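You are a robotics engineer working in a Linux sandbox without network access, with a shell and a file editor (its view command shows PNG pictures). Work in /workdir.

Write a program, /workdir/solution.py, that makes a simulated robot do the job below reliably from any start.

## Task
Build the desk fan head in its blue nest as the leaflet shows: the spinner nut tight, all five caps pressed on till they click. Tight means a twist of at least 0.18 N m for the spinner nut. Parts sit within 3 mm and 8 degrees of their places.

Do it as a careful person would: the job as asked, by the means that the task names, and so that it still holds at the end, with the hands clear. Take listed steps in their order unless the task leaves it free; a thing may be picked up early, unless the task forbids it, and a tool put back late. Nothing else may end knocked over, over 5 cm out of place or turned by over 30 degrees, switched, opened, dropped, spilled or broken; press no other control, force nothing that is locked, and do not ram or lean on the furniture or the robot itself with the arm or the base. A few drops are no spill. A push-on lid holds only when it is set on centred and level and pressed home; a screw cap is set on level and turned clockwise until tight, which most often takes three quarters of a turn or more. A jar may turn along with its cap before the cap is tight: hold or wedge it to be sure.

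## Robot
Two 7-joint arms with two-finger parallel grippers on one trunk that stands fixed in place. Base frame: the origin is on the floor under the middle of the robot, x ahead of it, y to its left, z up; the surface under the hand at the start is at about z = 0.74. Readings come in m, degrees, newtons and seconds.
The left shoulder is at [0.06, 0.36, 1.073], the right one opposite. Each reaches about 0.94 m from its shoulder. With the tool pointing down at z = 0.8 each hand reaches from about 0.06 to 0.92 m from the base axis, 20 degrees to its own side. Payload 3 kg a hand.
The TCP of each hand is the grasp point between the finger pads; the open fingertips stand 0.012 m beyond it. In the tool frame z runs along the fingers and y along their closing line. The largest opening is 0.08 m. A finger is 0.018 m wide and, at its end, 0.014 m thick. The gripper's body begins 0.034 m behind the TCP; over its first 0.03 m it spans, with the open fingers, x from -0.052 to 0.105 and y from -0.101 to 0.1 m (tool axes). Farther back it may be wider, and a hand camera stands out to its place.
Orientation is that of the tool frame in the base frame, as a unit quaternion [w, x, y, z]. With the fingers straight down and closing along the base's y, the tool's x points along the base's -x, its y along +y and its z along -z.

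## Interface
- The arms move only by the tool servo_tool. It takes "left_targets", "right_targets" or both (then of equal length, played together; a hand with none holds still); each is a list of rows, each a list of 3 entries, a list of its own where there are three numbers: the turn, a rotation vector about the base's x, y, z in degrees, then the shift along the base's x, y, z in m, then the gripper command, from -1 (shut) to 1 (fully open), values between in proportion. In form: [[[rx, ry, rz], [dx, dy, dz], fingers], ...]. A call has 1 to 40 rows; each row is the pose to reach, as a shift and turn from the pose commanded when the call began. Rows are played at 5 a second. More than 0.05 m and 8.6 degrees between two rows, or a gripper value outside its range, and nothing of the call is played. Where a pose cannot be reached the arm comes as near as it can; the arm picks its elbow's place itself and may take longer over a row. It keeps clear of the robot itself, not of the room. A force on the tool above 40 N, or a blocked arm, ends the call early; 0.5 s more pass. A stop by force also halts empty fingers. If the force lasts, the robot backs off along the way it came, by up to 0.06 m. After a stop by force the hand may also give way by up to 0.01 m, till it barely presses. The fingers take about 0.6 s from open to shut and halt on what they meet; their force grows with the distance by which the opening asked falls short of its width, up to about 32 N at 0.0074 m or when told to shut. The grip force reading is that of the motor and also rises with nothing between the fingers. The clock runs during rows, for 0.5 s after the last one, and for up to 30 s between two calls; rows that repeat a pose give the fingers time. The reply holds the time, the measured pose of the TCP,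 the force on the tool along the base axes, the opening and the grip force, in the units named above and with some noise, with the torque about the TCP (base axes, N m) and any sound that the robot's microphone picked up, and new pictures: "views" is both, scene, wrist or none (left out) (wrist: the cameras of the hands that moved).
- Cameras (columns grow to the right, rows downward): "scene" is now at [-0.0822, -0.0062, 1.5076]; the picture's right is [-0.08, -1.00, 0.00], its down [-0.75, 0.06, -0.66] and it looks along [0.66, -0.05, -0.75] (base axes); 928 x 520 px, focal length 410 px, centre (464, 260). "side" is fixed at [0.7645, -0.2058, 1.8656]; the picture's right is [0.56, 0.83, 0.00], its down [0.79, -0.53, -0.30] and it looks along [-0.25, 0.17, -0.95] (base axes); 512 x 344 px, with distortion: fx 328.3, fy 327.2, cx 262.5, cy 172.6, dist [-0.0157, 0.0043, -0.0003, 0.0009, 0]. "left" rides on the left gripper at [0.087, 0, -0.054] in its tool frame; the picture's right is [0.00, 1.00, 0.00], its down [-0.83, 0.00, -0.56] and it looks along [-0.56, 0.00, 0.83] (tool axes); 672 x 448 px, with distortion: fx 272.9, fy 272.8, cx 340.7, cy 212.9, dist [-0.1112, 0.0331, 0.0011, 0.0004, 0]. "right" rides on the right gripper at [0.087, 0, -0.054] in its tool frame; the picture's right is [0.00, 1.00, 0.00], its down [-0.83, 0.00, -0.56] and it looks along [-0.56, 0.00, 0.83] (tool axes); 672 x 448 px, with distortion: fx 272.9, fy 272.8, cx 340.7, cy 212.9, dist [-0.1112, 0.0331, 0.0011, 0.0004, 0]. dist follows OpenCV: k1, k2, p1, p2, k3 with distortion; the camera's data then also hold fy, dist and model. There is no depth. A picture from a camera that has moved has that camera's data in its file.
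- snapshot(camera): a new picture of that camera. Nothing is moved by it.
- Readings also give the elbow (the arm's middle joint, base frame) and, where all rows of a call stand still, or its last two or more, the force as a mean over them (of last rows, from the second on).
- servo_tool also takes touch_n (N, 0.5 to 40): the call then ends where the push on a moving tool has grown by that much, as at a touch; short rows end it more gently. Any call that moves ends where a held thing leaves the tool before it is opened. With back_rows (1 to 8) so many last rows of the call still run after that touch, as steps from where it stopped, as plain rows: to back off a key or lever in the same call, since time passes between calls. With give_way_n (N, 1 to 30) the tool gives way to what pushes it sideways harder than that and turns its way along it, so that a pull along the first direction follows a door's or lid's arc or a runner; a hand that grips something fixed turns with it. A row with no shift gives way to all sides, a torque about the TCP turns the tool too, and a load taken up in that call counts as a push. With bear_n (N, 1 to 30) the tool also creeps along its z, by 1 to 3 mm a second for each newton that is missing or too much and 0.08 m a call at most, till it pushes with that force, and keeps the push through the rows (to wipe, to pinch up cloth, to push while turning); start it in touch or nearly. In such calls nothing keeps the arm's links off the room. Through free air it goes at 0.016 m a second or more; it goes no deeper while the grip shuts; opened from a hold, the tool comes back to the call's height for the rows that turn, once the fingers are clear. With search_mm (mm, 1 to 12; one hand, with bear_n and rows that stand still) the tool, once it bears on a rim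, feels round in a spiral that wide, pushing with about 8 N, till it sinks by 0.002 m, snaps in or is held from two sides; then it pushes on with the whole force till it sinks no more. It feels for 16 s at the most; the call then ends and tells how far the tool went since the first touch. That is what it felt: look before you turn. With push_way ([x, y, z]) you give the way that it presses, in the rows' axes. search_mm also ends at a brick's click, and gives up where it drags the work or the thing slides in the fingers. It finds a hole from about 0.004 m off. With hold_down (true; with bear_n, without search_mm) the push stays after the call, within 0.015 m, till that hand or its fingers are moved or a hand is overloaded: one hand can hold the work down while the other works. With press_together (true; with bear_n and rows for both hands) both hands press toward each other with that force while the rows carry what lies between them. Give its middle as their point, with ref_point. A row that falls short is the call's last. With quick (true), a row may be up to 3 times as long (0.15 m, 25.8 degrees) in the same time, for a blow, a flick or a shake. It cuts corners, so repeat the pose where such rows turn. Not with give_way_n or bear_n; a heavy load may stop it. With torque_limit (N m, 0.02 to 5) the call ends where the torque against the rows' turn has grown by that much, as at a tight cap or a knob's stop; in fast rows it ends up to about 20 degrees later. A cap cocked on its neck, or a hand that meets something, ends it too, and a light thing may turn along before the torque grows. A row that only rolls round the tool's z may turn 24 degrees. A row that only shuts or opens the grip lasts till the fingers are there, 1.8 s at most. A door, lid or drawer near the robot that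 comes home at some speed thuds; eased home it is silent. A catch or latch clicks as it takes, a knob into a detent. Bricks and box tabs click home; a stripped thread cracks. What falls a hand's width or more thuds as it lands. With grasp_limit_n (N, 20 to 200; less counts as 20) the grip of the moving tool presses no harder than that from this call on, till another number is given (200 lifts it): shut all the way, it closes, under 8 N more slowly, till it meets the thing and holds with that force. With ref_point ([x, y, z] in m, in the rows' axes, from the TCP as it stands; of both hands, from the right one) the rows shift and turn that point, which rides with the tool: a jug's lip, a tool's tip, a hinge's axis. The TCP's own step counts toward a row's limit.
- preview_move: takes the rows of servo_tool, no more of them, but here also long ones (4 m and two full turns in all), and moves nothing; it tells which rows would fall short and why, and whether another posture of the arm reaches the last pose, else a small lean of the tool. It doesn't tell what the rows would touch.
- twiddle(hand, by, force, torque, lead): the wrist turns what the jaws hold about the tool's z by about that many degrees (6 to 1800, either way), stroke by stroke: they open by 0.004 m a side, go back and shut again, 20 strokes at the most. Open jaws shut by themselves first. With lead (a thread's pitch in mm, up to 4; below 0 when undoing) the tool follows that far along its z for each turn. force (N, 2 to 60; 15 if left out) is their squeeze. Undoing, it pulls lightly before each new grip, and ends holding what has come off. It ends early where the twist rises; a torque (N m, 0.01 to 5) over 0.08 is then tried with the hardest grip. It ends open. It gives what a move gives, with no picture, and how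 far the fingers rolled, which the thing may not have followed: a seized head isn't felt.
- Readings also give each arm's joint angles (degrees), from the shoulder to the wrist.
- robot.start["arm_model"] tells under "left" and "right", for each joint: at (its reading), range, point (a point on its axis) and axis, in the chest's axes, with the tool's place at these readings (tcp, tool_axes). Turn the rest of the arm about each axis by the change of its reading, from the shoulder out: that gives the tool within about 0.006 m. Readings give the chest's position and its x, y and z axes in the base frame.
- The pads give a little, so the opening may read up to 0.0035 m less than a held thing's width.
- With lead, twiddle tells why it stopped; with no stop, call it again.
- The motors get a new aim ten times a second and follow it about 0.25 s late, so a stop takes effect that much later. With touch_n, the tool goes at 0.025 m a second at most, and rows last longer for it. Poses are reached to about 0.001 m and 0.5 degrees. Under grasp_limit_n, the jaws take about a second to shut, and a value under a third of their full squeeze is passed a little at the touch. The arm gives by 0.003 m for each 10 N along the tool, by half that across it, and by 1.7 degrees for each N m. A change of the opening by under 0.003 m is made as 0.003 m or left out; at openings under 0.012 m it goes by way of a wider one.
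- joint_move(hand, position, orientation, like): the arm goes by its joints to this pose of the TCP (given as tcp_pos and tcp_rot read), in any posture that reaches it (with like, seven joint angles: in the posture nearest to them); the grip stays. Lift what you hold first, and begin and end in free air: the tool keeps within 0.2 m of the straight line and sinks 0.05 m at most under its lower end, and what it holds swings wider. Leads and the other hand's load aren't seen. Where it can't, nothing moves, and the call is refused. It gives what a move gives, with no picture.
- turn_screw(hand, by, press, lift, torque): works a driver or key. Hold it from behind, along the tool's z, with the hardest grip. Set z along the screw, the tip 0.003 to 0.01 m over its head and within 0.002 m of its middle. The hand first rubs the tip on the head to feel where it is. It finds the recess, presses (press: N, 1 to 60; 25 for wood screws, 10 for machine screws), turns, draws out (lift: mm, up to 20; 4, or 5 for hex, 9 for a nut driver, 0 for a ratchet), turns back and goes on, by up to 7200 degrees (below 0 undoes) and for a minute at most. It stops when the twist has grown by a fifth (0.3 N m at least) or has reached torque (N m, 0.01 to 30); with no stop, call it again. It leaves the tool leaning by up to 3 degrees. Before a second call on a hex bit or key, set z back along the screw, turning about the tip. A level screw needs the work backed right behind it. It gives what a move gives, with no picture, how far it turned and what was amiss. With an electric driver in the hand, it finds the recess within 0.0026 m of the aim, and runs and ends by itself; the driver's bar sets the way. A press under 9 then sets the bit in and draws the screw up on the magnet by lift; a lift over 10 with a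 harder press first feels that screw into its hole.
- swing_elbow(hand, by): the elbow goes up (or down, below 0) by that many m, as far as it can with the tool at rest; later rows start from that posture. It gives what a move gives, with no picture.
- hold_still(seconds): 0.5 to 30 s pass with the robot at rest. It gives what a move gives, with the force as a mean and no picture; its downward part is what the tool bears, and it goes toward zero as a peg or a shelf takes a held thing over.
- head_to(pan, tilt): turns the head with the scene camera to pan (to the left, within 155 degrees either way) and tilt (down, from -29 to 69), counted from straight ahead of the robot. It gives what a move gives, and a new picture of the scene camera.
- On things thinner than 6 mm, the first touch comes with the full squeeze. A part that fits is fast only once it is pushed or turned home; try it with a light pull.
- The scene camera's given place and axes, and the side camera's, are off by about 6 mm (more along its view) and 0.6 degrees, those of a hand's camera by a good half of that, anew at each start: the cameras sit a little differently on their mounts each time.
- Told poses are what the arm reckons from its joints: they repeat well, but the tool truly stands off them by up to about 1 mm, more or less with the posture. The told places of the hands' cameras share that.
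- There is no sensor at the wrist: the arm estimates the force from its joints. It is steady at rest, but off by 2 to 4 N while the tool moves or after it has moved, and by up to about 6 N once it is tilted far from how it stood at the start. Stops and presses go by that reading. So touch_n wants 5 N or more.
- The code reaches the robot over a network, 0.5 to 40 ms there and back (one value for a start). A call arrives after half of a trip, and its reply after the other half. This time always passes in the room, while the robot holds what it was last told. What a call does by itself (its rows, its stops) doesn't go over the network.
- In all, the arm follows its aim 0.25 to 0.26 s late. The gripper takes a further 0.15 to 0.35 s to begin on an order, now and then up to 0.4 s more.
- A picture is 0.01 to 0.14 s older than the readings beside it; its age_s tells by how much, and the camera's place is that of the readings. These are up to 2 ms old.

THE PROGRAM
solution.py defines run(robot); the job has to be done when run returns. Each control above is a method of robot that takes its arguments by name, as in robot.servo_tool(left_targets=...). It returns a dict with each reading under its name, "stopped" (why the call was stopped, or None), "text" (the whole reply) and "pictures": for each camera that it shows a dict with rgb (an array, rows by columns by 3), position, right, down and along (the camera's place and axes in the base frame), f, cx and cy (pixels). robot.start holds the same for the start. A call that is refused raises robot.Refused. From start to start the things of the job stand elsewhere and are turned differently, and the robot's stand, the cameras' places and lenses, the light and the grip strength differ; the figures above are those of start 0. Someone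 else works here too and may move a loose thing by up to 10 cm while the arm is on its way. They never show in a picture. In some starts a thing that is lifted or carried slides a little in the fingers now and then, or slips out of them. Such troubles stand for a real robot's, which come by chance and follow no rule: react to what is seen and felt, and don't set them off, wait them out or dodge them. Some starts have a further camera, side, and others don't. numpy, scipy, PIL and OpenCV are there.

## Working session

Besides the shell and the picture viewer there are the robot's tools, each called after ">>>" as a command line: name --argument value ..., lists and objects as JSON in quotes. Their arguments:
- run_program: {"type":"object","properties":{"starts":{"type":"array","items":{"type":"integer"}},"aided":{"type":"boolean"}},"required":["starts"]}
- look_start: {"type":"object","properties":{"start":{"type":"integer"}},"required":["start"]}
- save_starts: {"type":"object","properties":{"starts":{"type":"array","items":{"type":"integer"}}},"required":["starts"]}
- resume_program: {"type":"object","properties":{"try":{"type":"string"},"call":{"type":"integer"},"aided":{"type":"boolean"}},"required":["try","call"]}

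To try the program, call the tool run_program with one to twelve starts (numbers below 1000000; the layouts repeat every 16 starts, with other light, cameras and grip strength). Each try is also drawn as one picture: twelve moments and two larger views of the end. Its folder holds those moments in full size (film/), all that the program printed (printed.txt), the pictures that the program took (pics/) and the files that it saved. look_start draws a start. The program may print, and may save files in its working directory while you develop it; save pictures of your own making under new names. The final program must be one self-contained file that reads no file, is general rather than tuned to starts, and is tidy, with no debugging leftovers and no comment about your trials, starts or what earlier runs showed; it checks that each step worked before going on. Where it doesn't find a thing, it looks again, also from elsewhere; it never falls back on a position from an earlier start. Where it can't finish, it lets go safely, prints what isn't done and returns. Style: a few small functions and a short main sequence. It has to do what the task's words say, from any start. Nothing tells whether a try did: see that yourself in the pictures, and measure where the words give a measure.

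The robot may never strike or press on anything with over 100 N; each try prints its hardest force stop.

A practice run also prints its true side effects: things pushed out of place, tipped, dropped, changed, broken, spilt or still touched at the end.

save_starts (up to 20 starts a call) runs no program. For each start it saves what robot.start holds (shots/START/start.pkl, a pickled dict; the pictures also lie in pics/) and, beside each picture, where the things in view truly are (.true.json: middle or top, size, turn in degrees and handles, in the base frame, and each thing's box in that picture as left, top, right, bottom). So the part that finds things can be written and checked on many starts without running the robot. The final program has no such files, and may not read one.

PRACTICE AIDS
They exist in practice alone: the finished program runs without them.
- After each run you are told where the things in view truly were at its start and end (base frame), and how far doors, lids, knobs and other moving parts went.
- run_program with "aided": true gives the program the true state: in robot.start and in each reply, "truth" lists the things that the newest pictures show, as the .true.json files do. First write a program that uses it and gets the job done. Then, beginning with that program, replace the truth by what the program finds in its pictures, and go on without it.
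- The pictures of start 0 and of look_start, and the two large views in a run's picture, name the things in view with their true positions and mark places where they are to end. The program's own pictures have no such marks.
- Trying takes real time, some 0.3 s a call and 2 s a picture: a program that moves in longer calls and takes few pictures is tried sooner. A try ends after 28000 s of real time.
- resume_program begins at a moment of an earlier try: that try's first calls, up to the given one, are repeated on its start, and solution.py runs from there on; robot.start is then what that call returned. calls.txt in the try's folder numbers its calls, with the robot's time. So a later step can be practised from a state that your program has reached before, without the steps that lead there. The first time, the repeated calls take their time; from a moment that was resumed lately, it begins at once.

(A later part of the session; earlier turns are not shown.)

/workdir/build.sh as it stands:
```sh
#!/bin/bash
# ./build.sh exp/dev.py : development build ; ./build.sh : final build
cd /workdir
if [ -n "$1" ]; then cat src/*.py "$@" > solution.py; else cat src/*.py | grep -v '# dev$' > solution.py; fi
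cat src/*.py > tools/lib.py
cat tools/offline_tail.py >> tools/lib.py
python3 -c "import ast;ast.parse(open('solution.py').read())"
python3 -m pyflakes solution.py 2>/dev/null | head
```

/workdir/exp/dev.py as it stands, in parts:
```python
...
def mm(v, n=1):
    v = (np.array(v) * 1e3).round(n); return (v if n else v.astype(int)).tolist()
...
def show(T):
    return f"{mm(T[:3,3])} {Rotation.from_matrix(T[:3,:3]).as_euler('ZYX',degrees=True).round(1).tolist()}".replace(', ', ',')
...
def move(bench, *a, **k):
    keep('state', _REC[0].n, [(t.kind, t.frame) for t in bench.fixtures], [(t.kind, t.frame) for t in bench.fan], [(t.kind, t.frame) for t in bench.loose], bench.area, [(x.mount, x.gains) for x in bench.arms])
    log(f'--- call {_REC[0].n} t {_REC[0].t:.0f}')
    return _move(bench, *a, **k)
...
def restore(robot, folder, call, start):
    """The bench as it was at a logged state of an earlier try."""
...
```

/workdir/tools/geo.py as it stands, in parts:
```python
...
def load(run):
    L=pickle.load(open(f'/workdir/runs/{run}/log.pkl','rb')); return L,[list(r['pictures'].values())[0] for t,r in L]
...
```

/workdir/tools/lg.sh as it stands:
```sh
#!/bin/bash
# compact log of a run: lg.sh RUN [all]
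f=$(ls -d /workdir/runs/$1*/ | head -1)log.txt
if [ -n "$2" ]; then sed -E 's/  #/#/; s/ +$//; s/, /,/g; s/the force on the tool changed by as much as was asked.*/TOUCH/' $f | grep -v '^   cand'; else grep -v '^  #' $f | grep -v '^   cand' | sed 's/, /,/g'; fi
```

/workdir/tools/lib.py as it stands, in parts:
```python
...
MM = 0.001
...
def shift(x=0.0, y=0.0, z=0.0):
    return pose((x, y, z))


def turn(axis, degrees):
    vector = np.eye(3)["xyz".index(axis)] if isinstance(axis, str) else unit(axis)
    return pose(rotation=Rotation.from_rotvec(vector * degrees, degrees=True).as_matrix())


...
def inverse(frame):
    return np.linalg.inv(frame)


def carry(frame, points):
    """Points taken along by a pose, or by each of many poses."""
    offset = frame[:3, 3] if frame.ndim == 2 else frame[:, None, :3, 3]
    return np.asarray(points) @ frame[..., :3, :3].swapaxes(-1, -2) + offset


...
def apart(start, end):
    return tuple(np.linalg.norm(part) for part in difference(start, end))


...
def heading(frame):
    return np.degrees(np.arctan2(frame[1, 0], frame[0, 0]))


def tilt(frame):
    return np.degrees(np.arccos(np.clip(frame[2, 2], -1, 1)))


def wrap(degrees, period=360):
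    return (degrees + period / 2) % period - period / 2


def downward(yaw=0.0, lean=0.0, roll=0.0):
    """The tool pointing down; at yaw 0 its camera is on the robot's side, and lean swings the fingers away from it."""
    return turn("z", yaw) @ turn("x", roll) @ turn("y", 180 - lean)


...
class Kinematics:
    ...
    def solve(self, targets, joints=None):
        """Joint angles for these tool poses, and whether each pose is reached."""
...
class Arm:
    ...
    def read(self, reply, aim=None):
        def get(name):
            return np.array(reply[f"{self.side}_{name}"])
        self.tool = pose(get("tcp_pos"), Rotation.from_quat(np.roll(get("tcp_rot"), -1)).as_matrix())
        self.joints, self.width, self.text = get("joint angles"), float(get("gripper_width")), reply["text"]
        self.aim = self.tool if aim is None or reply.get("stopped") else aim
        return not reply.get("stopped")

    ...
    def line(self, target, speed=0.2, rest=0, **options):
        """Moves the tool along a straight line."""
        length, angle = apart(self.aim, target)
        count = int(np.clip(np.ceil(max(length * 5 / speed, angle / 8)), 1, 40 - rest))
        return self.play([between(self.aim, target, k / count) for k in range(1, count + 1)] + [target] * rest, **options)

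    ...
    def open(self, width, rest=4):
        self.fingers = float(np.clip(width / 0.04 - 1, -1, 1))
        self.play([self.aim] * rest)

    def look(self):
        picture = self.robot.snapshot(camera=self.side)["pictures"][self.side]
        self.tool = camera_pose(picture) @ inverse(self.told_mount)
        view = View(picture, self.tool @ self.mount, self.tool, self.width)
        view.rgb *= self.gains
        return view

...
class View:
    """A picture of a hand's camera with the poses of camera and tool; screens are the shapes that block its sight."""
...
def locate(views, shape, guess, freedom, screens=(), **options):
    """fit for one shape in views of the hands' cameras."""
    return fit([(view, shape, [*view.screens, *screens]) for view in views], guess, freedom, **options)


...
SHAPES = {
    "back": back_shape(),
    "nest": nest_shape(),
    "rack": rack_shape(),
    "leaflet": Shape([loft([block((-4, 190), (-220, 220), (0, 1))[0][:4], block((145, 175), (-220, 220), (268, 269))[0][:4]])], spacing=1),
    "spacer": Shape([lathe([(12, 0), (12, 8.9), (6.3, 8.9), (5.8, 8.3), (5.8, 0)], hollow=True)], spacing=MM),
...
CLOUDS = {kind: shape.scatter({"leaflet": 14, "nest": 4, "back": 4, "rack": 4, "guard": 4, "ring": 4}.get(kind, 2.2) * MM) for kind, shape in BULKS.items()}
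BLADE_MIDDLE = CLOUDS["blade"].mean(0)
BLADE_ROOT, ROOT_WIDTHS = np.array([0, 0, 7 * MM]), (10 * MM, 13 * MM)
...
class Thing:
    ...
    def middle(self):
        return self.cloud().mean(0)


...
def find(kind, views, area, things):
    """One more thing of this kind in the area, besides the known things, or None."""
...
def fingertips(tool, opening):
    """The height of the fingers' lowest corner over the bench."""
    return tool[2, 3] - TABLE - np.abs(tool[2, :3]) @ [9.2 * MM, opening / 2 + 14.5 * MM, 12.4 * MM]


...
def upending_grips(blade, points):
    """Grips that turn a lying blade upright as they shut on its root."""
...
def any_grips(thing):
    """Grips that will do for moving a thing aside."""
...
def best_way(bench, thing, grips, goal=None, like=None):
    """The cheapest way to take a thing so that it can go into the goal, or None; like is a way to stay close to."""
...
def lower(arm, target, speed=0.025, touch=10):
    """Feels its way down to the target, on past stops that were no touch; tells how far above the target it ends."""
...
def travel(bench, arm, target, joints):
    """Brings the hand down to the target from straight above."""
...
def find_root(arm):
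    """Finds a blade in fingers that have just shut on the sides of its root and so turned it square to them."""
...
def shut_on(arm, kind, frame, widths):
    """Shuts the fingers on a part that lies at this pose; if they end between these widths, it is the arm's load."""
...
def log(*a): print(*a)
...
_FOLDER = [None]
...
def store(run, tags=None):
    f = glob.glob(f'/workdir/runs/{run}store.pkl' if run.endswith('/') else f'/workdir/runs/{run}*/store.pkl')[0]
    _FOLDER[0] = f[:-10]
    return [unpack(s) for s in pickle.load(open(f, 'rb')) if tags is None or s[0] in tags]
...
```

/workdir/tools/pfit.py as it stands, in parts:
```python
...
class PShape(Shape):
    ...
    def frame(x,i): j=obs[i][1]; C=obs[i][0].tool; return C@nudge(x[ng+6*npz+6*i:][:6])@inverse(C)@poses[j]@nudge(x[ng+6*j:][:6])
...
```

```bash
cd /workdir; for s in 17 18 22 23 24; do tools/lg.sh 031_start$s | awk '/^TAKE/{on=($0~/lambda/); if(on) printf "\n%s ", $3} on&&/  load/{split($0,a,"tcp "); t=a[2]; gsub(/\[|\]/,"",t); split(t,b,/[ ,]/); printf "(%s %s p%s a%s) ", b[1],b[3],b[5],$5} on&&/base|searched|sink|seated|FAILED/{printf "%s %s %s| ", $1,$2,$3}'; done | sed 's/base rack [^|]*|//; s/seated blade/seat/' | cut -c1-220
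```

```text
left (6.7 1.3 p7.8 a0.27) (2.7 10.2 p9.7 a0.49) (2.7 10.5 p9.3 a0.52) (2.3 10.7 p9.3 a0.49)  sink 6.5 [0.4,-0.4]| searched -1.1 [-2.3,-0.5]| seat [1.0,-0.3,0.2]| 
left (6.8 0.6 p11.7 a0.68) (4.2 9.6 p7.4 a0.51) (4.2 9.7 p7.4 a0.56) (3.4 10.2 p8.5 a0.59)  sink 6.3 [0.7,-0.4]| searched -1.4 [-2.0,-0.0]| seat [1.1,0.3,0.6]| 
right (6.4 1.2 p12.6 a0.6) (2.9 10.3 p10.2 a0.46) (2.6 10.4 p10.2 a0.62) (2.8 10.4 p9.9 a0.58)  sink 6.5 [0.0,-0.1]| searched -1.0 [-1.5,-0.1]| seat [0.6,0.5,0.3]| 
right FAILED the fingers| 
right (9.4 3.7 p0.1 a0.65) (5.4 12.8 p8.1 a0.69) (5.5 12.8 p8.4 a0.6) (5.5 12.9 p8.4 a0.63)  sink -1.0 [-0.4,0.1]| seat [1.0,0.6,0.4]| 
left (7.1 1.2 p14.6 a0.64) (4.3 8.2 p14.3 a0.56) (4.4 8.5 p13.8 a0.53) FAILED the blade| 
left (5.9 1.1 p12.2 a0.63) (3.7 10.0 p13.0 a0.62) (3.6 10.0 p12.9 a0.6) (3.8 9.9 p12.3 a0.61)  sink 6.4 [-0.1,0.5]| searched -0.1 [-1.8,0.2]| seat [0.9,0.0,0.2]| 
right (6.2 2.2 p9.5 a0.48) (5.2 11.4 p6.3 a0.51) (5.4 11.7 p6.3 a0.61) (5.2 11.8 p6.7 a0.5)  sink 6.3 [0.2,0.3]| searched -1.6 [-1.8,0.2]| seat [0.4,0.4,0.1]| 
left (8.0 -0.2 p17.6 a0.41) (7.5 8.7 p10.8 a0.43) (7.3 8.9 p10.8 a0.45) FAILED the blade| 
left FAILED the fingers| 
left (7.5 0.0 p11.0 a0.66) (10.6 10.5 p4.9 a0.47) (9.9 11.3 p4.1 a0.56) (9.3 11.8 p4.1 a0.45)  sink 7.0 [0.1,-0.0]| searched -1.2 [-2.1,0.5]| seat [1.1,0.3,0.7]| 
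left (9.3 2.1 p15.1 a0.4) (8.3 10.7 p5.5 a0.59) (7.6 11.5 p5.6 a0.57) (7.0 11.9 p6.2 a0.58)  sink 6.5 [0.3,-0.2]| searched -1.8 [-1.2,-0.2]| seat [0.9,0.4,0.2]| 
right FAILED the blade| 
right (7.1 -0.9 p20.9 a0.48) (6.8 8.0 p10.6 a0.45) (6.4 8.9 p10.4 a0.45) FAILED the blade| 
right (3.6 -0.9 p12.9 a0.15) (10.4 10.9 p4.7 a0.52) (9.8 11.8 p3.8 a0.69) (8.7 12.4 p4.0 a0.53)  sink 6.6 [-0.1,0.1]| searched -1.5 [-1.8,0.1]| seat [1.3,0.1,0.8]| 
left (5.9 0.7 p11.6 a0.47) (4.9 9.9 p2.6 a0.45) (4.5 10.8 p6.0 a0.53) (4.5 10.8 p6.0 a0.54)  sink 7.4 [0.5,-0.1]| searched -1.9 [-2.7,0.9]| seat [1.0,0.4,0.3]| 
left (6.1 4.6 p5.1 a0.55) (7.1 12.7 p5.9 a0.44) (6.8 12.8 p6.1 a0.51) (6.6 12.8 p6.5 a0.47)  sink -1.8 [-0.3,0.0]| seat [0.9,0.2,0.0]| 
left (6.7 4.1 p5.0 a0.54) (4.8 12.0 p6.5 a0.53) (4.6 11.8 p7.5 a0.56) (4.5 12.0 p7.9 a0.62)  sink -1.1 [0.1,-0.3]| seat [1.2,0.1,0.3]| 
left (3.7 4.2 p-3.4 a0.58) (1.7 12.3 p5.0 a0.58) (2.1 12.2 p4.7 a0.57) (2.4 12.1 p5.1 a0.58)  sink 7.2 [0.1,0.0]| searched -1.3 [-1.6,0.3]| seat [1.4,0.0,0.6]| 
left FAILED the fingers| 
left (8.0 3.6 p10.0 a0.52) (4.5 11.8 p4.8 a0.52) (4.6 11.9 p4.7 a0.53) (4.7 11.9 p4.7 a0.59)  sink 6.0 [0.4,-0.3]| searched -1.6 [-1.2,0.2]| seat [0.7,0.1,-0.0]| 
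right (4.9 1.4 p8.3 a0.39) (5.5 10.8 p6.4 a0.57) (5.5 10.8 p6.5 a0.52) (5.5 11.1 p6.1 a0.49)  sink 1.6 [-0.0,0.5]| seat [1.0,0.4,1.0]| 
right FAILED the fingers| 
right (5.4 0.6 p13.2 a0.26) (4.3 5.9 p16.3 a0.68) (4.1 6.0 p16.2 a0.62) FAILED the blade| 
right (6.1 1.1 p9.4 a0.57) (3.2 10.2 p7.7 a0.44) (3.2 10.6 p7.4 a0.42) (2.8 11.0 p6.7 a0.44)  sink 6.2 [0.2,0.4]| searched -1.7 [-1.7,0.4]| seat [1.1,0.2,0.8]| 
left (3.3 -3.8 p20.6 a0.59) (5.5 8.9 p16.7 a0.61) FAILED the blade| 
right FAILED the fingers| 
right (-0.1 -2.0 p13.1 a0.27) (11.6 9.0 p-0.0 a0.42) (11.3 9.2 p-0.1 a0.4) (11.9 9.5 p0.8 a0.2)  sink 8.7 [-0.1,0.3]| searched 3.7 [-2.2,0.9]| (12.3 10.1 p3.5 a0.35) base rack [0.2,-0.0,-0.7]| sink 9.2 [-0.1,0.3]| search
left (6.1 3.6 p-10.3 a0.56) (-1.7 12.7 p5.0 a0.62) (-1.7 12.8 p5.3 a0.66) (-1.6 12.8 p5.6 a0.67)  sink -1.9 [0.7,-0.0]| seat [0.7,-0.0,0.3]| 
left (6.0 1.9 p9.5 a0.59) (1.3 11.2 p5.8 a0.5) (1.2 11.2 p6.5 a0.49) (0.8 11.5 p7.0 a0.45)  sink 7.1 [0.4,-0.2]| searched -1.5 [-1.7,-0.2]| seat [1.0,0.3,0.2]| 
left (4.7 -1.5 p11.1 a0.46) (8.8 11.3 p10.4 a0.46) (7.9 11.7 p10.3 a0.57) (7.6 12.0 p11.4 a0.61)  sink 6.9 [-0.0,-0.5]| searched -1.7 [-1.4,0.3]| seat [1.1,0.4,0.2]| 
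left (9.0 3.0 p9.4 a0.47) (6.2 12.8 p5.6 a0.47) (6.2 12.9 p5.6 a0.56) (5.9 13.1 p5.6 a0.53)  sink 6.5 [0.4,-0.3]| searched -1.8 [-0.7,0.2]| seat [1.1,0.3,0.2]| 
left (-2.3 0.9 p10.0 a0.19) (7.0 13.4 p5.2 a0.41) (6.7 13.6 p5.0 a0.48) (7.2 13.8 p8.0 a0.5)  sink 7.0 [0.2,-0.2]| searched -1.8 [-1.2,0.4]| seat [1.2,0.5,0.2]| 
right (-9.2 4.0 p0.3 a0.51) (-1.2 8.4 p11.5 a0.52) (-1.1 8.3 p11.5 a0.49) FAILED the blade| 
right (6.3 1.3 p8.1 a0.57) (4.3 10.8 p7.5 a0.58) (4.2 10.9 p7.7 a0.55) (4.1 11.1 p7.5 a0.6)  sink -1.1 [-0.9,0.1]| seat [1.3,-0.1,0.7]| 
```

```bash
cd /workdir; cat > tools/s1.py <<'EOF'
import re,glob,numpy as np,collections,sys
np.set_printoptions(suppress=True,precision=2)
D=collections.defaultdict(list)
for f in sorted(glob.glob(f'runs/{sys.argv[1]}_*/log.txt')):
    L=[l for l in open(f) if not l.startswith('  #')]
    mode=''
    for i,l in enumerate(L):
        if l.startswith('TAKE'): mode=('up' if 'lambda' in l else 'root' if 'root' in l else 'pinch' if 'any_' in l else 'set')+' '+l.split()[2][0]
        if l.startswith('      true'):
            p=L[i-1].split(); v=np.array(eval(re.search(r'\[.*?\]',l).group()))
            if np.abs(v).max()>6 or p[0] not in('load','see','seated'): continue
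            tag=p[0]+('@base' if i+1<len(L) and L[i+1].startswith('  base') else '')
            D[(p[1],mode[:-2],tag)].append(v)
            if p[0]=='seated': D[(p[1],mode[:-2],'seat')].append(v+eval(re.search(r'\[.*?\]',L[i-1]).group()))
for k in sorted(D):
    v=np.array(D[k]); print(k,len(v),v.mean(0),v.std(0))
EOF
python3 tools/s1.py 031 | grep -v pinch
```

```text
('blade', 'root', 'load') 43 [-0.91  0.24  0.37] [0.55 0.36 0.58]
('blade', 'root', 'load@base') 43 [-0.8   0.18  0.46] [0.41 0.4  0.5 ]
('blade', 'root', 'seat') 43 [-0.53  0.15  0.9 ] [0.53 0.61 0.47]
('blade', 'root', 'seated') 43 [-0.78  0.07  0.97] [0.52 0.47 0.44]
('blade', 'root', 'see') 43 [-0.73  0.13  0.28] [0.7  0.34 0.5 ]
('blade', 'up', 'load') 110 [ 0.04  0.16 -0.21] [1.55 0.73 1.31]
('blade', 'up', 'load@base') 32 [ 0.38  0.15 -0.47] [1.15 0.57 1.43]
('blade', 'up', 'seat') 32 [-0.63  0.43  1.49] [0.56 0.39 0.83]
('blade', 'up', 'seated') 32 [-1.62  0.22  1.1 ] [0.45 0.35 0.6 ]
('blade', 'up', 'see') 45 [-0.67  0.06 -0.29] [0.53 0.45 0.43]
('centre', 'set', 'load') 1 [-1.3 -0.2  0. ] [0. 0. 0.]
('centre', 'set', 'see') 1 [ 1.4 -0.7  0.3] [0. 0. 0.]
('disc', 'set', 'load') 5 [-0.52 -0.08  0.2 ] [0.5  0.48 0.3 ]
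('disc', 'set', 'load@base') 5 [-0.18  0.02  0.64] [0.29 0.28 0.5 ]
('disc', 'set', 'seat') 5 [-0.14  0.46  1.24] [0.44 0.29 0.32]
('disc', 'set', 'seated') 5 [-0.02  0.46  0.54] [0.55 0.21 0.35]
('disc', 'set', 'see') 5 [ 0.38 -0.32  0.  ] [0.65 0.47 0.28]
('guard', 'set', 'load') 5 [-0.22 -0.12  0.84] [0.34 0.2  0.62]
('guard', 'set', 'load@base') 5 [-0.36  0.    0.9 ] [0.25 0.38 0.71]
('guard', 'set', 'seat') 5 [ 0.04 -0.2   1.16] [0.23 0.34 0.52]
('guard', 'set', 'seated') 5 [-0.2  -0.38  0.62] [0.33 0.69 0.29]
('guard', 'set', 'see') 5 [ 0.36 -0.72  0.9 ] [0.81 0.39 1.01]
('hub', 'set', 'load') 7 [-0.43 -0.39  0.34] [0.36 0.2  0.34]
('hub', 'set', 'load@base') 7 [-0.3  -0.11  0.44] [0.41 0.48 0.46]
('hub', 'set', 'seat') 7 [-0.06 -0.31  0.31] [0.51 0.41 0.2 ]
('hub', 'set', 'seated') 7 [ 0.16 -0.03  0.  ] [0.54 0.33 0.21]
('hub', 'set', 'see') 7 [0.06 0.03 0.5 ] [0.6  0.52 0.21]
('nut', 'set', 'load') 5 [-0.52  0.22  0.42] [0.38 0.42 0.43]
('nut', 'set', 'load@base') 5 [-0.36  0.06  0.3 ] [0.48 0.4  0.17]
('nut', 'set', 'seat') 5 [-0.46  0.04 -0.56] [0.45 0.67 0.23]
('nut', 'set', 'seated') 5 [-0.16 -0.18 -0.26] [0.34 0.35 0.24]
('nut', 'set', 'see') 5 [ 0.08 -0.06 -0.22] [0.75 0.61 0.17]
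('ring', 'set', 'load') 5 [-0.32  0.2   0.44] [0.58 0.54 0.36]
('ring', 'set', 'load@base') 5 [-0.32  0.1  -0.04] [0.37 0.56 0.71]
('ring', 'set', 'seat') 5 [-0.42  0.3   0.02] [0.2  0.35 0.25]
('ring', 'set', 'seated') 5 [-0.42  0.42 -0.04] [0.33 0.57 0.41]
('ring', 'set', 'see') 5 [ 0.24  0.14 -0.04] [0.86 0.19 0.37]
('spacer', 'set', 'load') 7 [-0.37  0.1   0.6 ] [0.45 0.29 0.48]
('spacer', 'set', 'load@base') 7 [-0.33  0.    0.54] [0.29 0.36 0.26]
('spacer', 'set', 'seat') 7 [-0.23  0.29 -0.09] [0.58 0.24 0.32]
('spacer', 'set', 'seated') 7 [ 0.5   0.17 -0.47] [0.54 0.25 0.38]
('spacer', 'set', 'see') 7 [0.01 0.03 0.06] [0.59 0.19 0.38]
('stud', 'set', 'load') 20 [-1.03  0.14  0.76] [0.5  0.44 0.43]
('stud', 'set', 'load@base') 20 [-1.22 -0.04  0.92] [0.58 0.47 0.54]
('stud', 'set', 'seat') 19 [-0.68 -0.31  0.42] [0.59 0.69 0.38]
('stud', 'set', 'seated') 19 [-0.66 -0.02  0.27] [0.61 0.39 0.66]
('stud', 'set', 'see') 20 [ 0.11 -0.05  0.47] [0.46 0.74 0.37]
```

```bash
cd /workdir; ./build.sh exp/dev.py; cd tools; cat > b5.py <<'EOF'
from lib import *
import lib,re,pickle
out=[]
for run in ('031_start17','031_start18','031_start22','031_start23','031_start24','031_start20','031_start21'):
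    S=store(run,['load']); L=[l for l in open(lib._FOLDER[0]+'/log.txt') if not l.startswith('  #')]
    T=[]; mode=''
    for i,l in enumerate(L):
        if l.startswith('TAKE'): mode='up' if 'lambda' in l else 'root' if 'root' in l else 'other'; k=0
        if l.startswith('  load'):
            m=L[i+1].startswith('      true'); k+=1
            T.append((mode,k,np.array(eval(re.search(r'\[.*?\]',L[i+1]).group())) if m else None, int(re.search(r'tilt (\d+)',L[i+1]).group(1)) if m else None))
    for (t,kind,vs,F),(mode,k,d,tl) in zip(S,T):
        if kind=='blade' and mode!='other' and d is not None and np.abs(d).max()<9:
            v=vs[0]; v.rgb=np.uint8(np.clip(v.rgb,0,255)); w=View.__new__(View); w.__dict__.update(v.__dict__)
            out.append((mode,k,w,F,F@shift(*(d-[-.7,.1,.2])*MM),tl))
print(len(out)); pickle.dump(out,open('../tmp/held.pkl','wb'))
EOF
python3 b5.py; cat > b6.py <<'EOF'
from lib import *
D=pickle.load(open('../tmp/held.pkl','rb'))
B=SHAPES['blade']; c=CLOUDS['blade']; MID=(c.min(0)+c.max(0))/2
def variant(scale=None,inner=1):
    S=copy.copy(B)
    if scale: S.weights=B.weights/(1+(np.linalg.norm(B.marks-BLADE_ROOT,axis=1)/(scale*MM))**2)
    return S
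def test(name,S,freedom=(3,.3,3,.7,4,.7),reaches=(4,3,2,2,2)):
    R={}
    for mode,k,v,F,T,tl in D:
        u=v.rgb; v.rgb=u.astype(np.float32)
        G,a=locate([v],S,F,freedom,pivot=v.tool,reaches=reaches); v.rgb=u
        e=inverse(T)@G; R.setdefault((mode,min(k,2) if mode=='up' else 0),[]).append(np.r_[(carry(e,MID)-MID)*1e3,tilt(G)-tl,a])
    print(name)
    for key in sorted(R):
        r=np.array(R[key]); m=np.median(r,0); print('  ',key,len(r),m.round(2),(1.48*np.median(abs(r-m),0)).round(2),r.std(0).round(2)[[0,2]])
if __name__=='__main__':
    test('plain',B)
    test('20',variant(20)); test('12',variant(12))
EOF
time python3 b6.py
```

```text
231
plain
   ('root', 0) 86 [ 0.4  -0.13 -0.26  0.21  0.65] [0.52 0.4  0.56 0.44 0.05] [0.55 0.54]
   ('up', 1) 37 [-0.15 -0.34 -0.49  0.62  0.53] [1.16 0.67 0.88 1.32 0.09] [1.72 0.94]
   ('up', 2) 108 [-0.57 -0.05  0.32 -0.03  0.55] [0.86 0.82 0.82 0.86 0.07] [0.92 1.17]
20
   ('root', 0) 86 [ 0.4  -0.1  -0.31  0.23  0.63] [0.45 0.42 0.58 0.38 0.05] [0.52 0.51]
   ('up', 1) 37 [ 0.06 -0.34 -0.47  0.43  0.56] [1.33 0.8  0.83 1.39 0.13] [1.85 0.96]
   ('up', 2) 108 [-0.53 -0.05  0.26 -0.24  0.57] [0.84 0.79 0.86 0.85 0.08] [0.89 1.17]
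12
   ('root', 0) 86 [ 0.45 -0.1  -0.35  0.23  0.62] [0.45 0.42 0.6  0.37 0.04] [0.53 0.51]
   ('up', 1) 37 [ 0.04 -0.25 -0.41  0.36  0.59] [1.23 0.77 0.86 1.48 0.12] [1.88 0.92]
   ('up', 2) 108 [-0.53  0.01  0.22 -0.3   0.57] [0.87 0.75 0.87 0.81 0.08] [0.95 1.2 ]
real	0m6.849s
user	0m6.929s
sys	0m0.120s
```

```bash
cd /workdir; cat > tools/s2.py <<'EOF'
import re,glob,numpy as np,sys
for f in sorted(glob.glob(f'runs/{sys.argv[1]}_*/log.txt')):
    L=open(f).read().split('\n')
    for i,l in enumerate(L):
        if l.startswith('TAKE blade') and 'lambda' in l:
            see=true=None
            for j in range(i+1,min(i+60,len(L))):
                if L[j].startswith('  see'): see=L[j].split(); true=L[j+1].split()[1] if 'true' in L[j+1] else ''
                if L[j].startswith('FAILED'): break
                if L[j].startswith('  shut'):
                    p=re.search(r'p(\[.*?\]) F(\[.*?\])',L[j-1]); nx=L[j+1].split('tcp')[-1] if 'load' in L[j+1] else 'FAIL '+L[j-1][-90:]
                    print(f[9:16],l.split()[2][0],'yaw',round(((eval(l.split()[-1])[0]-eval(see[-1])[0])%360)/180)%2,'z',eval(see[-2])[2],see[-1],true,'tcpz',eval(p.group(1))[2],'w',L[j].split()[1],nx); break
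EOF
python3 tools/s2.py 031 | cut -c1-200
```

```text
start17 l yaw 1 z 749.6 [-158.8,16.8,-44.1] [-1.6, tcpz 754.2 w 12.2  [6.7,0.1,1.3] [-179.7,7.8,-179.4]
start17 l yaw 1 z 749.7 [177.9,16.9,-44.5] [-1.0, tcpz 754.2 w 12.1  [6.8,-0.1,0.6] [-179.8,11.7,-179.0]
start17 r yaw 1 z 748.9 [-65.8,17.1,-44.7] [-0.2, tcpz 754.3 w 12.1  [6.4,0.0,1.2] [179.2,12.6,179.5]
start17 r yaw 1 z 749.5 [31.8,17.5,-44.2] [-0.4, tcpz 754.4 w 22.0 FAIL at 40 N (the readings are from after the stop); the commanded pose is now the measured one
start17 r yaw 1 z 750.5 [33.3,17.7,-44.6] [0.1, tcpz 755.0 w 12.1  [9.4,0.2,3.7] [-177.6,0.1,-178.3]
start17 l yaw 1 z 748.8 [-166.0,16.4,-44.0] [-2.3, tcpz 754.4 w 12.1  [7.1,0.1,1.2] [178.7,14.6,178.8]
start17 l yaw 1 z 748.6 [-90.7,16.6,-44.5] [-1.9, tcpz 754.1 w 12.1  [5.9,0.1,1.1] [-179.3,12.2,179.7]
start18 r yaw 1 z 749.8 [179.8,16.8,-44.3] [-0.8, tcpz 754.7 w 12.3  [6.2,0.1,2.2] [-179.4,9.5,-178.9]
start18 l yaw 1 z 750.0 [-101.5,17.0,-43.8] [-1.0, tcpz 754.9 w 12.3  [8.0,0.0,-0.2] [-179.7,17.6,180.0]
start18 l yaw 1 z 750.2 [71.1,17.3,-44.0] [-0.1, tcpz 753.8 w 8.8 FAIL   #341 ser l t588 p[643.0, 149.3, 753.8] F[0.3, -0.5, 1.4] w8.8  
start18 l yaw 1 z 750.0 [-90.8,16.9,-44.0] [-1.1, tcpz 754.3 w 11.9  [7.5,-0.0,0.0] [-179.7,11.0,-179.5]
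start18 l yaw 1 z 750.3 [-149.2,17.1,-43.9] [-1.0, tcpz 754.9 w 12.3  [9.3,0.0,2.1] [178.8,15.1,179.0]
start18 r yaw 1 z 749.8 [39.6,17.2,-44.3] [-0.5, tcpz 755.0 w 11.9  [7.1,-0.1,-0.9] [-179.7,20.9,179.4]
start18 r yaw 1 z 750.1 [-91.2,17.0,-44.4] [-1.1, tcpz 753.6 w 12.3  [3.6,0.0,-0.9] [179.9,12.9,180.0]
start20 l yaw 1 z 749.7 [-59.2,16.7,-44.2] [-1.2, tcpz 754.1 w 12.2  [-0.2,0.1,3.5] [-179.9,-9.7,-179.8]
start20 l yaw 1 z 749.7 [-117.6,16.8,-44.1] [-1.0, tcpz 754.6 w 12.0  [8.1,-0.2,0.4] [179.5,18.2,179.5]
start20 l yaw 1 z 749.5 [-43.6,16.9,-44.0] [-0.9, tcpz 754.3 w 0.6 FAIL   #326 ser l t557 p[468.9, 464.1, 754.3] F[-2.0, -0.5, 0.7] w0.6  
start20 l yaw 1 z 749.7 [45.1,17.0,-44.1] [-0.6, tcpz 754.8 w 8.6 FAIL   #399 ser l t698 p[506.1, 413.9, 754.8] F[-1.5, -0.4, 0.4] w8.6  
start20 l yaw 1 z 749.6 [49.5,17.0,-44.1] [-0.8, tcpz 754.1 w 12.0  [7.2,0.2,2.9] [-178.3,6.9,-178.1]
start20 l yaw 1 z 750.0 [-117.4,16.7,-43.8] [-1.1, tcpz 754.5 w 12.2  [1.0,0.3,3.6] [-179.3,-4.1,-178.0]
start20 l yaw 1 z 749.8 [-123.6,16.7,-44.0] [-0.8, tcpz 753.8 w 12.2  [5.7,0.2,2.2] [-179.1,8.0,-178.3]
start21 l yaw 1 z 750.0 [-96.0,17.3,-44.4] [-0.1, tcpz 754.2 w 12.0  [5.0,-0.1,1.2] [-179.1,9.4,-178.2]
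start21 l yaw 1 z 749.9 [-55.9,17.4,-44.2] [-0.8, tcpz 754.4 w 12.0  [5.3,0.2,-0.1] [-180.0,13.3,-179.6]
start21 r yaw 1 z 749.7 [99.1,17.0,-44.7] [-0.8, tcpz 754.4 w 12.0  [6.2,0.2,3.8] [-178.9,9.3,-179.7]
start21 l yaw 1 z 749.9 [-83.3,17.3,-44.1] [-0.9, tcpz 754.7 w 12.0  [5.6,0.2,3.8] [-177.7,7.9,-178.7]
start22 l yaw 1 z 750.1 [116.7,17.2,-44.1] [-0.4, tcpz 753.9 w 12.1  [5.9,-0.0,0.7] [-179.7,11.6,-178.9]
start22 l yaw 1 z 750.0 [-83.0,17.2,-44.2] [-0.1, tcpz 755.0 w 12.1  [6.1,0.2,4.6] [-178.8,5.1,-179.3]
start22 l yaw 1 z 749.6 [-79.9,17.1,-44.4] [0.0, tcpz 754.4 w 12.1  [6.7,0.0,4.1] [179.8,5.0,179.7]
start22 l yaw 1 z 750.0 [111.4,17.2,-44.1] [-0.4, tcpz 754.7 w 12.1  [3.7,0.2,4.2] [-179.0,-3.4,-178.7]
start23 l yaw 1 z 750.0 [-129.6,17.0,-43.9] [-1.1, tcpz 754.3 w 0.0 FAIL   #166 ser l t295 p[577.9, 113.9, 754.3] F[-0.8, 1.4, -0.1] w0.0  
start23 l yaw 1 z 750.2 [51.1,17.1,-44.0] [-1.0, tcpz 754.6 w 12.0  [8.0,0.3,3.6] [179.5,10.0,179.8]
start23 r yaw 1 z 750.2 [-134.2,17.0,-44.2] [-0.3, tcpz 754.5 w 12.2  [4.9,-0.3,1.4] [-178.8,8.3,-178.9]
start23 r yaw 1 z 750.3 [77.1,17.2,-44.4] [-0.9, tcpz 754.8 w 9.2 FAIL   #397 ser r t684 p[522.1, -476.9, 754.8] F[0.1, 0.3, -0.4] w9.2  
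start23 r yaw 1 z 750.8 [86.3,17.3,-43.8] [-0.0, tcpz 754.7 w 12.0  [5.4,-0.1,0.6] [-179.6,13.2,-179.8]
start23 r yaw 1 z 750.0 [-90.7,17.0,-44.6] [-0.4, tcpz 754.6 w 12.0  [6.1,-0.2,1.1] [179.9,9.4,-178.5]
start23 l yaw 1 z 750.1 [-90.1,17.1,-44.2] [-1.3, tcpz 754.4 w 12.0  [3.3,-0.1,-3.8] [-179.1,20.6,179.6]
start23 r yaw 1 z 750.4 [104.1,17.2,-44.1] [-0.0, tcpz 754.4 w 0.0 FAIL   #692 ser r t1186 p[617.5, -588.9, 754.4] F[0.3, 3.1, 0.0] w0.0  
start23 r yaw 1 z 750.0 [89.8,16.8,-43.9] [-0.2, tcpz 754.1 w 12.0  [-0.1,-0.0,-2.0] [180.0,13.1,-179.4]
start23 l yaw 1 z 749.7 [91.1,16.8,-44.0] [-0.4, tcpz 754.5 w 12.0  [6.1,0.2,3.6] [179.0,-10.3,179.6]
start24 l yaw 1 z 749.7 [-147.2,17.2,-44.2] [0.2, tcpz 753.8 w 12.0  [6.0,-0.0,1.9] [180.0,9.5,-179.2]
start24 l yaw 1 z 749.5 [-6.4,16.8,-44.0] [-0.3, tcpz 754.3 w 12.2  [4.7,0.1,-1.5] [-179.7,11.1,-179.4]
start24 l yaw 1 z 748.9 [-15.1,16.6,-44.3] [-0.7, tcpz 754.2 w 12.2  [9.0,0.5,3.0] [-179.7,9.4,180.0]
start24 l yaw 1 z 750.1 [-53.9,17.2,-44.3] [-0.2, tcpz 754.4 w 12.2  [-2.3,-0.0,0.9] [180.0,10.0,-179.8]
start24 r yaw 1 z 750.6 [148.9,17.7,-44.2] [-0.1, tcpz 754.8 w 12.0  [-9.2,-0.2,4.0] [179.7,0.3,179.6]
start24 r yaw 1 z 749.9 [-87.2,17.3,-44.4] [-0.5, tcpz 754.2 w 12.2  [6.3,-0.2,1.3] [-178.3,8.1,-178.6]
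```

```bash
cd /workdir; tools/lg.sh 031_start24 | grep -m3 'call\|survey' | cut -c1-700; cat > exp/f3.py <<'EOF'
def rolled(t, roll, lean, x, gap, opening):
    centre = carry(t.frame, (x * MM, 0, 7 * MM))
    T = shift(*centre) @ turn('z', heading(t.frame)) @ turn('y', lean) @ turn('x', -roll) @ downward()
    return T @ shift(z=-(gap * MM - fingertips(T, opening)) / -T[2, 2])
def experiment(robot):
    b = restore(robot, '031_start24', 39, 24); A = b.arms[0]
    t = min((t for t in b.loose if t.kind == 'blade'), key=lambda t: -t.frame[1, 3]); b.loose.remove(t); mid = t.middle(); home = np.array([0.5, 0.44, 0.75])
    variants = [(15, 0, 5, 1.5), (20, 0, 5, 1.5), (25, 0, 5, 1.5), (20, 12, 5, 1.5), (25, 12, 5, 1.5), (20, 0, 5, 3)]
    H = shift(*mid[:2], 0.80) @ downward(heading(t.frame)); travel(b, A, H, A.chain.solve(H)[0]); yaw0 = heading(t.frame); yaw = yaw0
    for trial in range(36):
        var = variants[trial % 6]; op = 25 * MM
        A.open(op, 1); H = shift(*mid[:2], 0.80) @ downward(yaw0); A.line(H @ shift(-0.06, 0.035), rest=1); vs = [A.look()]; A.line(H, rest=1); vs.append(A.look())
        t = find('blade', vs, mid[:2, None] + (-0.05, 0.05), [])
        if not upending_grips(t, np.zeros((1, 3))):
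            log('odd', show(t.frame)); b.loose.append(t); move(b, best_way(b, t, any_grips(t))); t = b.loose.pop(); mid = t.middle(); continue
        G = rolled(t, *var, op)
        q, ok = A.chain.solve(G)
        if apart(A.tool, G)[1] > 80: travel(b, A, shift(z=0.04) @ G, q)
        A.line(shift(z=0.03) @ G); short = lower(A, G, touch=7); mid = t.middle()
        try:
            shut_on(A, 'blade', t.frame, ROOT_WIDTHS); find_root(A)
            log('T', var, mm(short), mm(A.width), show(inverse(A.load.frame) @ A.tool))
            F = A.tool @ A.load.frame; T = A.aim; A.line(shift(z=0.01) @ T)
            D = shift(*home[:2]) @ turn('z', wrap(yaw0 - heading(F))) @ shift(*-carry(F, BLADE_MIDDLE)[:2]); A.line(D @ shift(z=0.01) @ T); A.line(D @ shift(z=0.001) @ T, 0.03); mid = home.copy()
        except Failed:
            log('T', var, mm(short), mm(A.width), 'FAIL', A.text.split('\n')[-1][:60])
        A.load = None; A.open(0.025, 5); A.line(shift(z=0.03) @ A.aim)
EOF
./build.sh exp/dev.py exp/f3.py
```

```text
survey [('nest',[606,-69,740]),('leaflet',[830,-48,740]),('rack',[468,190,739]),('back',[606,-69,740]),('ring',[663,138,742]),('guard',[688,-398,739]),('disc',[627,-223,739]),('hub',[517,-555,738]),('nut',[781,-218,740]),('spacer',[444,-328,738]),('centre cap',[443,-421,739]),('stud cap',[527,141,740]),('stud cap',[452,-53,741]),('stud cap',[478,-284,739]),('stud cap',[514,-340,739]),('blade',[471,291,756]),('blade',[441,-127,751]),('blade',[465,433,748]),('blade',[636,364,749]),('blade',[608,294,750]),('blade',[449,65,763])]
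--- call 39 t 52
--- call 74 t 142
```

```bash
cd /workdir; ls; wc -l src/*; cat exp/f3.py; cat exp/dev.py; cat build.sh
```

```text
build.sh
exp
log.txt
pics
runs
shots
solution.py
src
start0
tmp
tools
   22 src/00_head.py
   69 src/10_geometry.py
  121 src/20_arm.py
   46 src/30_view.py
  107 src/40_shapes.py
   85 src/50_fit.py
   56 src/52_search.py
   38 src/55_calibrate.py
  119 src/60_parts.py
  180 src/70_find.py
  150 src/74_grips.py
  172 src/76_plan.py
   30 src/78_bench.py
  149 src/80_move.py
  205 src/85_handle.py
   64 src/90_main.py
 1613 total
def rolled(t, roll, lean, x, gap, opening):
    centre = carry(t.frame, (x * MM, 0, 7 * MM))
    T = shift(*centre) @ turn('z', heading(t.frame)) @ turn('y', lean) @ turn('x', -roll) @ downward()
    return T @ shift(z=-(gap * MM - fingertips(T, opening)) / -T[2, 2])
def experiment(robot):
    b = restore(robot, '031_start24', 39, 24); A = b.arms[0]
    t = min((t for t in b.loose if t.kind == 'blade'), key=lambda t: -t.frame[1, 3]); b.loose.remove(t); mid = t.middle(); home = np.array([0.5, 0.44, 0.75])
    variants = [(15, 0, 5, 1.5), (20, 0, 5, 1.5), (25, 0, 5, 1.5), (20, 12, 5, 1.5), (25, 12, 5, 1.5), (20, 0, 5, 3)]
    H = shift(*mid[:2], 0.80) @ downward(heading(t.frame)); travel(b, A, H, A.chain.solve(H)[0]); yaw0 = heading(t.frame); yaw = yaw0
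    for trial in range(36):
        var = variants[trial % 6]; op = 25 * MM
        A.open(op, 1); H = shift(*mid[:2], 0.80) @ downward(yaw0); A.line(H @ shift(-0.06, 0.035), rest=1); vs = [A.look()]; A.line(H, rest=1); vs.append(A.look())
        t = find('blade', vs, mid[:2, None] + (-0.05, 0.05), [])
        if not upending_grips(t, np.zeros((1, 3))):
            log('odd', show(t.frame)); b.loose.append(t); move(b, best_way(b, t, any_grips(t))); t = b.loose.pop(); mid = t.middle(); continue
        G = rolled(t, *var, op)
        q, ok = A.chain.solve(G)
        if apart(A.tool, G)[1] > 80: travel(b, A, shift(z=0.04) @ G, q)
        A.line(shift(z=0.03) @ G); short = lower(A, G, touch=7); mid = t.middle()
        try:
            shut_on(A, 'blade', t.frame, ROOT_WIDTHS); find_root(A)
            log('T', var, mm(short), mm(A.width), show(inverse(A.load.frame) @ A.tool))
            F = A.tool @ A.load.frame; T = A.aim; A.line(shift(z=0.01) @ T)
            D = shift(*home[:2]) @ turn('z', wrap(yaw0 - heading(F))) @ shift(*-carry(F, BLADE_MIDDLE)[:2]); A.line(D @ shift(z=0.01) @ T); A.line(D @ shift(z=0.001) @ T, 0.03); mid = home.copy()
        except Failed:
            log('T', var, mm(short), mm(A.width), 'FAIL', A.text.split('\n')[-1][:60])
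        A.load = None; A.open(0.025, 5); A.line(shift(z=0.03) @ A.aim)


# ---- development only
import pickle, time, traceback, os
np.set_printoptions(suppress=True, linewidth=200)
_LOG = open('log.txt', 'w')
_STORE = []
_REC = [None]
def log(*a):
    print(*a, file=_LOG, flush=True)
def mm(v, n=1):
    v = (np.array(v) * 1e3).round(n); return (v if n else v.astype(int)).tolist()
NAMES = {'spacer': 'spacer', 'hub': 'hub', 'blade': 'blade', 'disc': 'disc', 'nut': 'nut', 'ring': 'rim ring', 'guard': 'guard', 'stud cap': 'stud cap', 'centre cap': 'cent', 'back': 'back'}
def keep(tag, *things):
    truth = _REC[0].truth if _REC[0] else None
    if truth and tag in ('load', 'see', 'seated', 'put'):
        F = things[2]; c = CLOUDS[things[0]]; mid = carry(F, (c.min(0) + c.max(0)) / 2)
        ts = [t for t in (truth['things'] if isinstance(truth, dict) else truth) if NAMES[things[0]] in t['name']]
        if ts:
            t = min(ts, key=lambda t: np.linalg.norm(t['centre'] - mid))
            log('      true', mm(F[:3, :3].T @ (t['centre'] - mid)), 'tilt', t['tilt'], round(tilt(F)))
    _STORE.append((tag, *[pack(t) for t in things]))
def pack(t):
    if isinstance(t, View):
        d = {k: v for k, v in t.__dict__.items() if k in ('camera', 'tool', 'width', 'focal', 'centre', 'lens', 'side', 'call')}; d['gains'] = t.arm.gains.copy(); d['_view'] = 2; return d
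    if isinstance(t, (list, tuple)): return [pack(x) for x in t]
    return t
def show(T):
    return f"{mm(T[:3,3])} {Rotation.from_matrix(T[:3,:3]).as_euler('ZYX',degrees=True).round(1).tolist()}".replace(', ', ',')
_look = Arm.look
def _look2(self):
    v = _look(self); v.call, v.side, v.arm = _REC[0].n, self.side, self; return v
Arm.look = _look2
class Recorder:
    def __init__(self, robot):
        self._r = robot; self.start = robot.start; self.Refused = robot.Refused; self.n = 0; self.truth = robot.start.get('truth'); _REC[0] = self; self.t = 0
    def __getattr__(self, name):
        def call(**kw):
            self.n += 1
            if self.t > 3200: raise RuntimeError('too long')
            try:
                r = getattr(self._r, name)(**kw)
            except self.Refused as e:
                log(f'  #{self.n} {name} REFUSED {e}'); raise
            if 'truth' in r: self.truth = r['truth']
            side = kw.get('hand') or ('left' if 'left_targets' in kw else 'right')
            if side + '_tcp_pos' in r:
                self.t = r['time_s']
                o = {k: v for k, v in kw.items() if not k.endswith('targets') and k not in ('position', 'orientation', 'like', 'hand')}
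                known = ('left_', 'right_', 'left joints', 'right joints', 'chest', 'head pan', 'time_s', 'pictures', 'stops so far')
                extra = ' | '.join(l for l in r['text'].split('\n') if not l.startswith(known))
                log(f"  #{self.n} {name[:3]} {side[0]} t{r['time_s']:.0f} p{np.round(np.array(r[side+'_tcp_pos'])*1000,1).tolist()} F{r[side+'_force']} w{r[side+'_gripper_width']*1000:.1f} {o or ''} {extra}")
            return r
        return call
_run, _move = run, move
def move(bench, *a, **k):
    keep('state', _REC[0].n, [(t.kind, t.frame) for t in bench.fixtures], [(t.kind, t.frame) for t in bench.fan], [(t.kind, t.frame) for t in bench.loose], bench.area, [(x.mount, x.gains) for x in bench.arms])
    log(f'--- call {_REC[0].n} t {_REC[0].t:.0f}')
    return _move(bench, *a, **k)
def run(robot):
    t0 = time.process_time()
    if 'arm_model' in robot.start: keep('start', {**robot.start, 'pictures': {k: {a: b for a, b in p.items() if a != 'rgb'} for k, p in robot.start['pictures'].items()}})
    try:
        globals().get('experiment', _run)(Recorder(robot))
    except Exception:
        log(traceback.format_exc()); print(traceback.format_exc()[-600:])
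    log('cpu', round(time.process_time() - t0), 'calls', _REC[0].n, 't', round(_REC[0].t))
    pickle.dump(_STORE, open('store.pkl', 'wb'))
def restore(robot, folder, call, start):
    """The bench as it was at a logged state of an earlier try."""
    S = pickle.load(open(f'/workdir/runs/{folder}/store.pkl', 'rb'))
    _, n, fix, fan, loose, area, cams = [e for e in S if e[0] == 'state' and e[1] <= call][-1]
    now, first = robot.start, [e[1] for e in S if e[0] == 'start']
    robot.start = first[0] if first else pickle.load(open(f'/workdir/shots/{start}/start.pkl', 'rb')); keep('start', robot.start)
    b = Bench(robot); b.area = area
    b.fixtures, b.fan, b.loose = ([Thing(*t) for t in x] for x in (fix, fan, loose))
    for a, (m, g) in zip(b.arms, cams): a.read(now); a.mount, a.gains, a.fingers = m, g, a.width / 0.04 - 1
    return b
#!/bin/bash
# ./build.sh exp/dev.py : development build ; ./build.sh : final build
cd /workdir
if [ -n "$1" ]; then cat src/*.py "$@" > solution.py; else cat src/*.py | grep -v '# dev$' > solution.py; fi
cat src/*.py > tools/lib.py
cat tools/offline_tail.py >> tools/lib.py
python3 -c "import ast;ast.parse(open('solution.py').read())"
python3 -m pyflakes solution.py 2>/dev/null | head
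```

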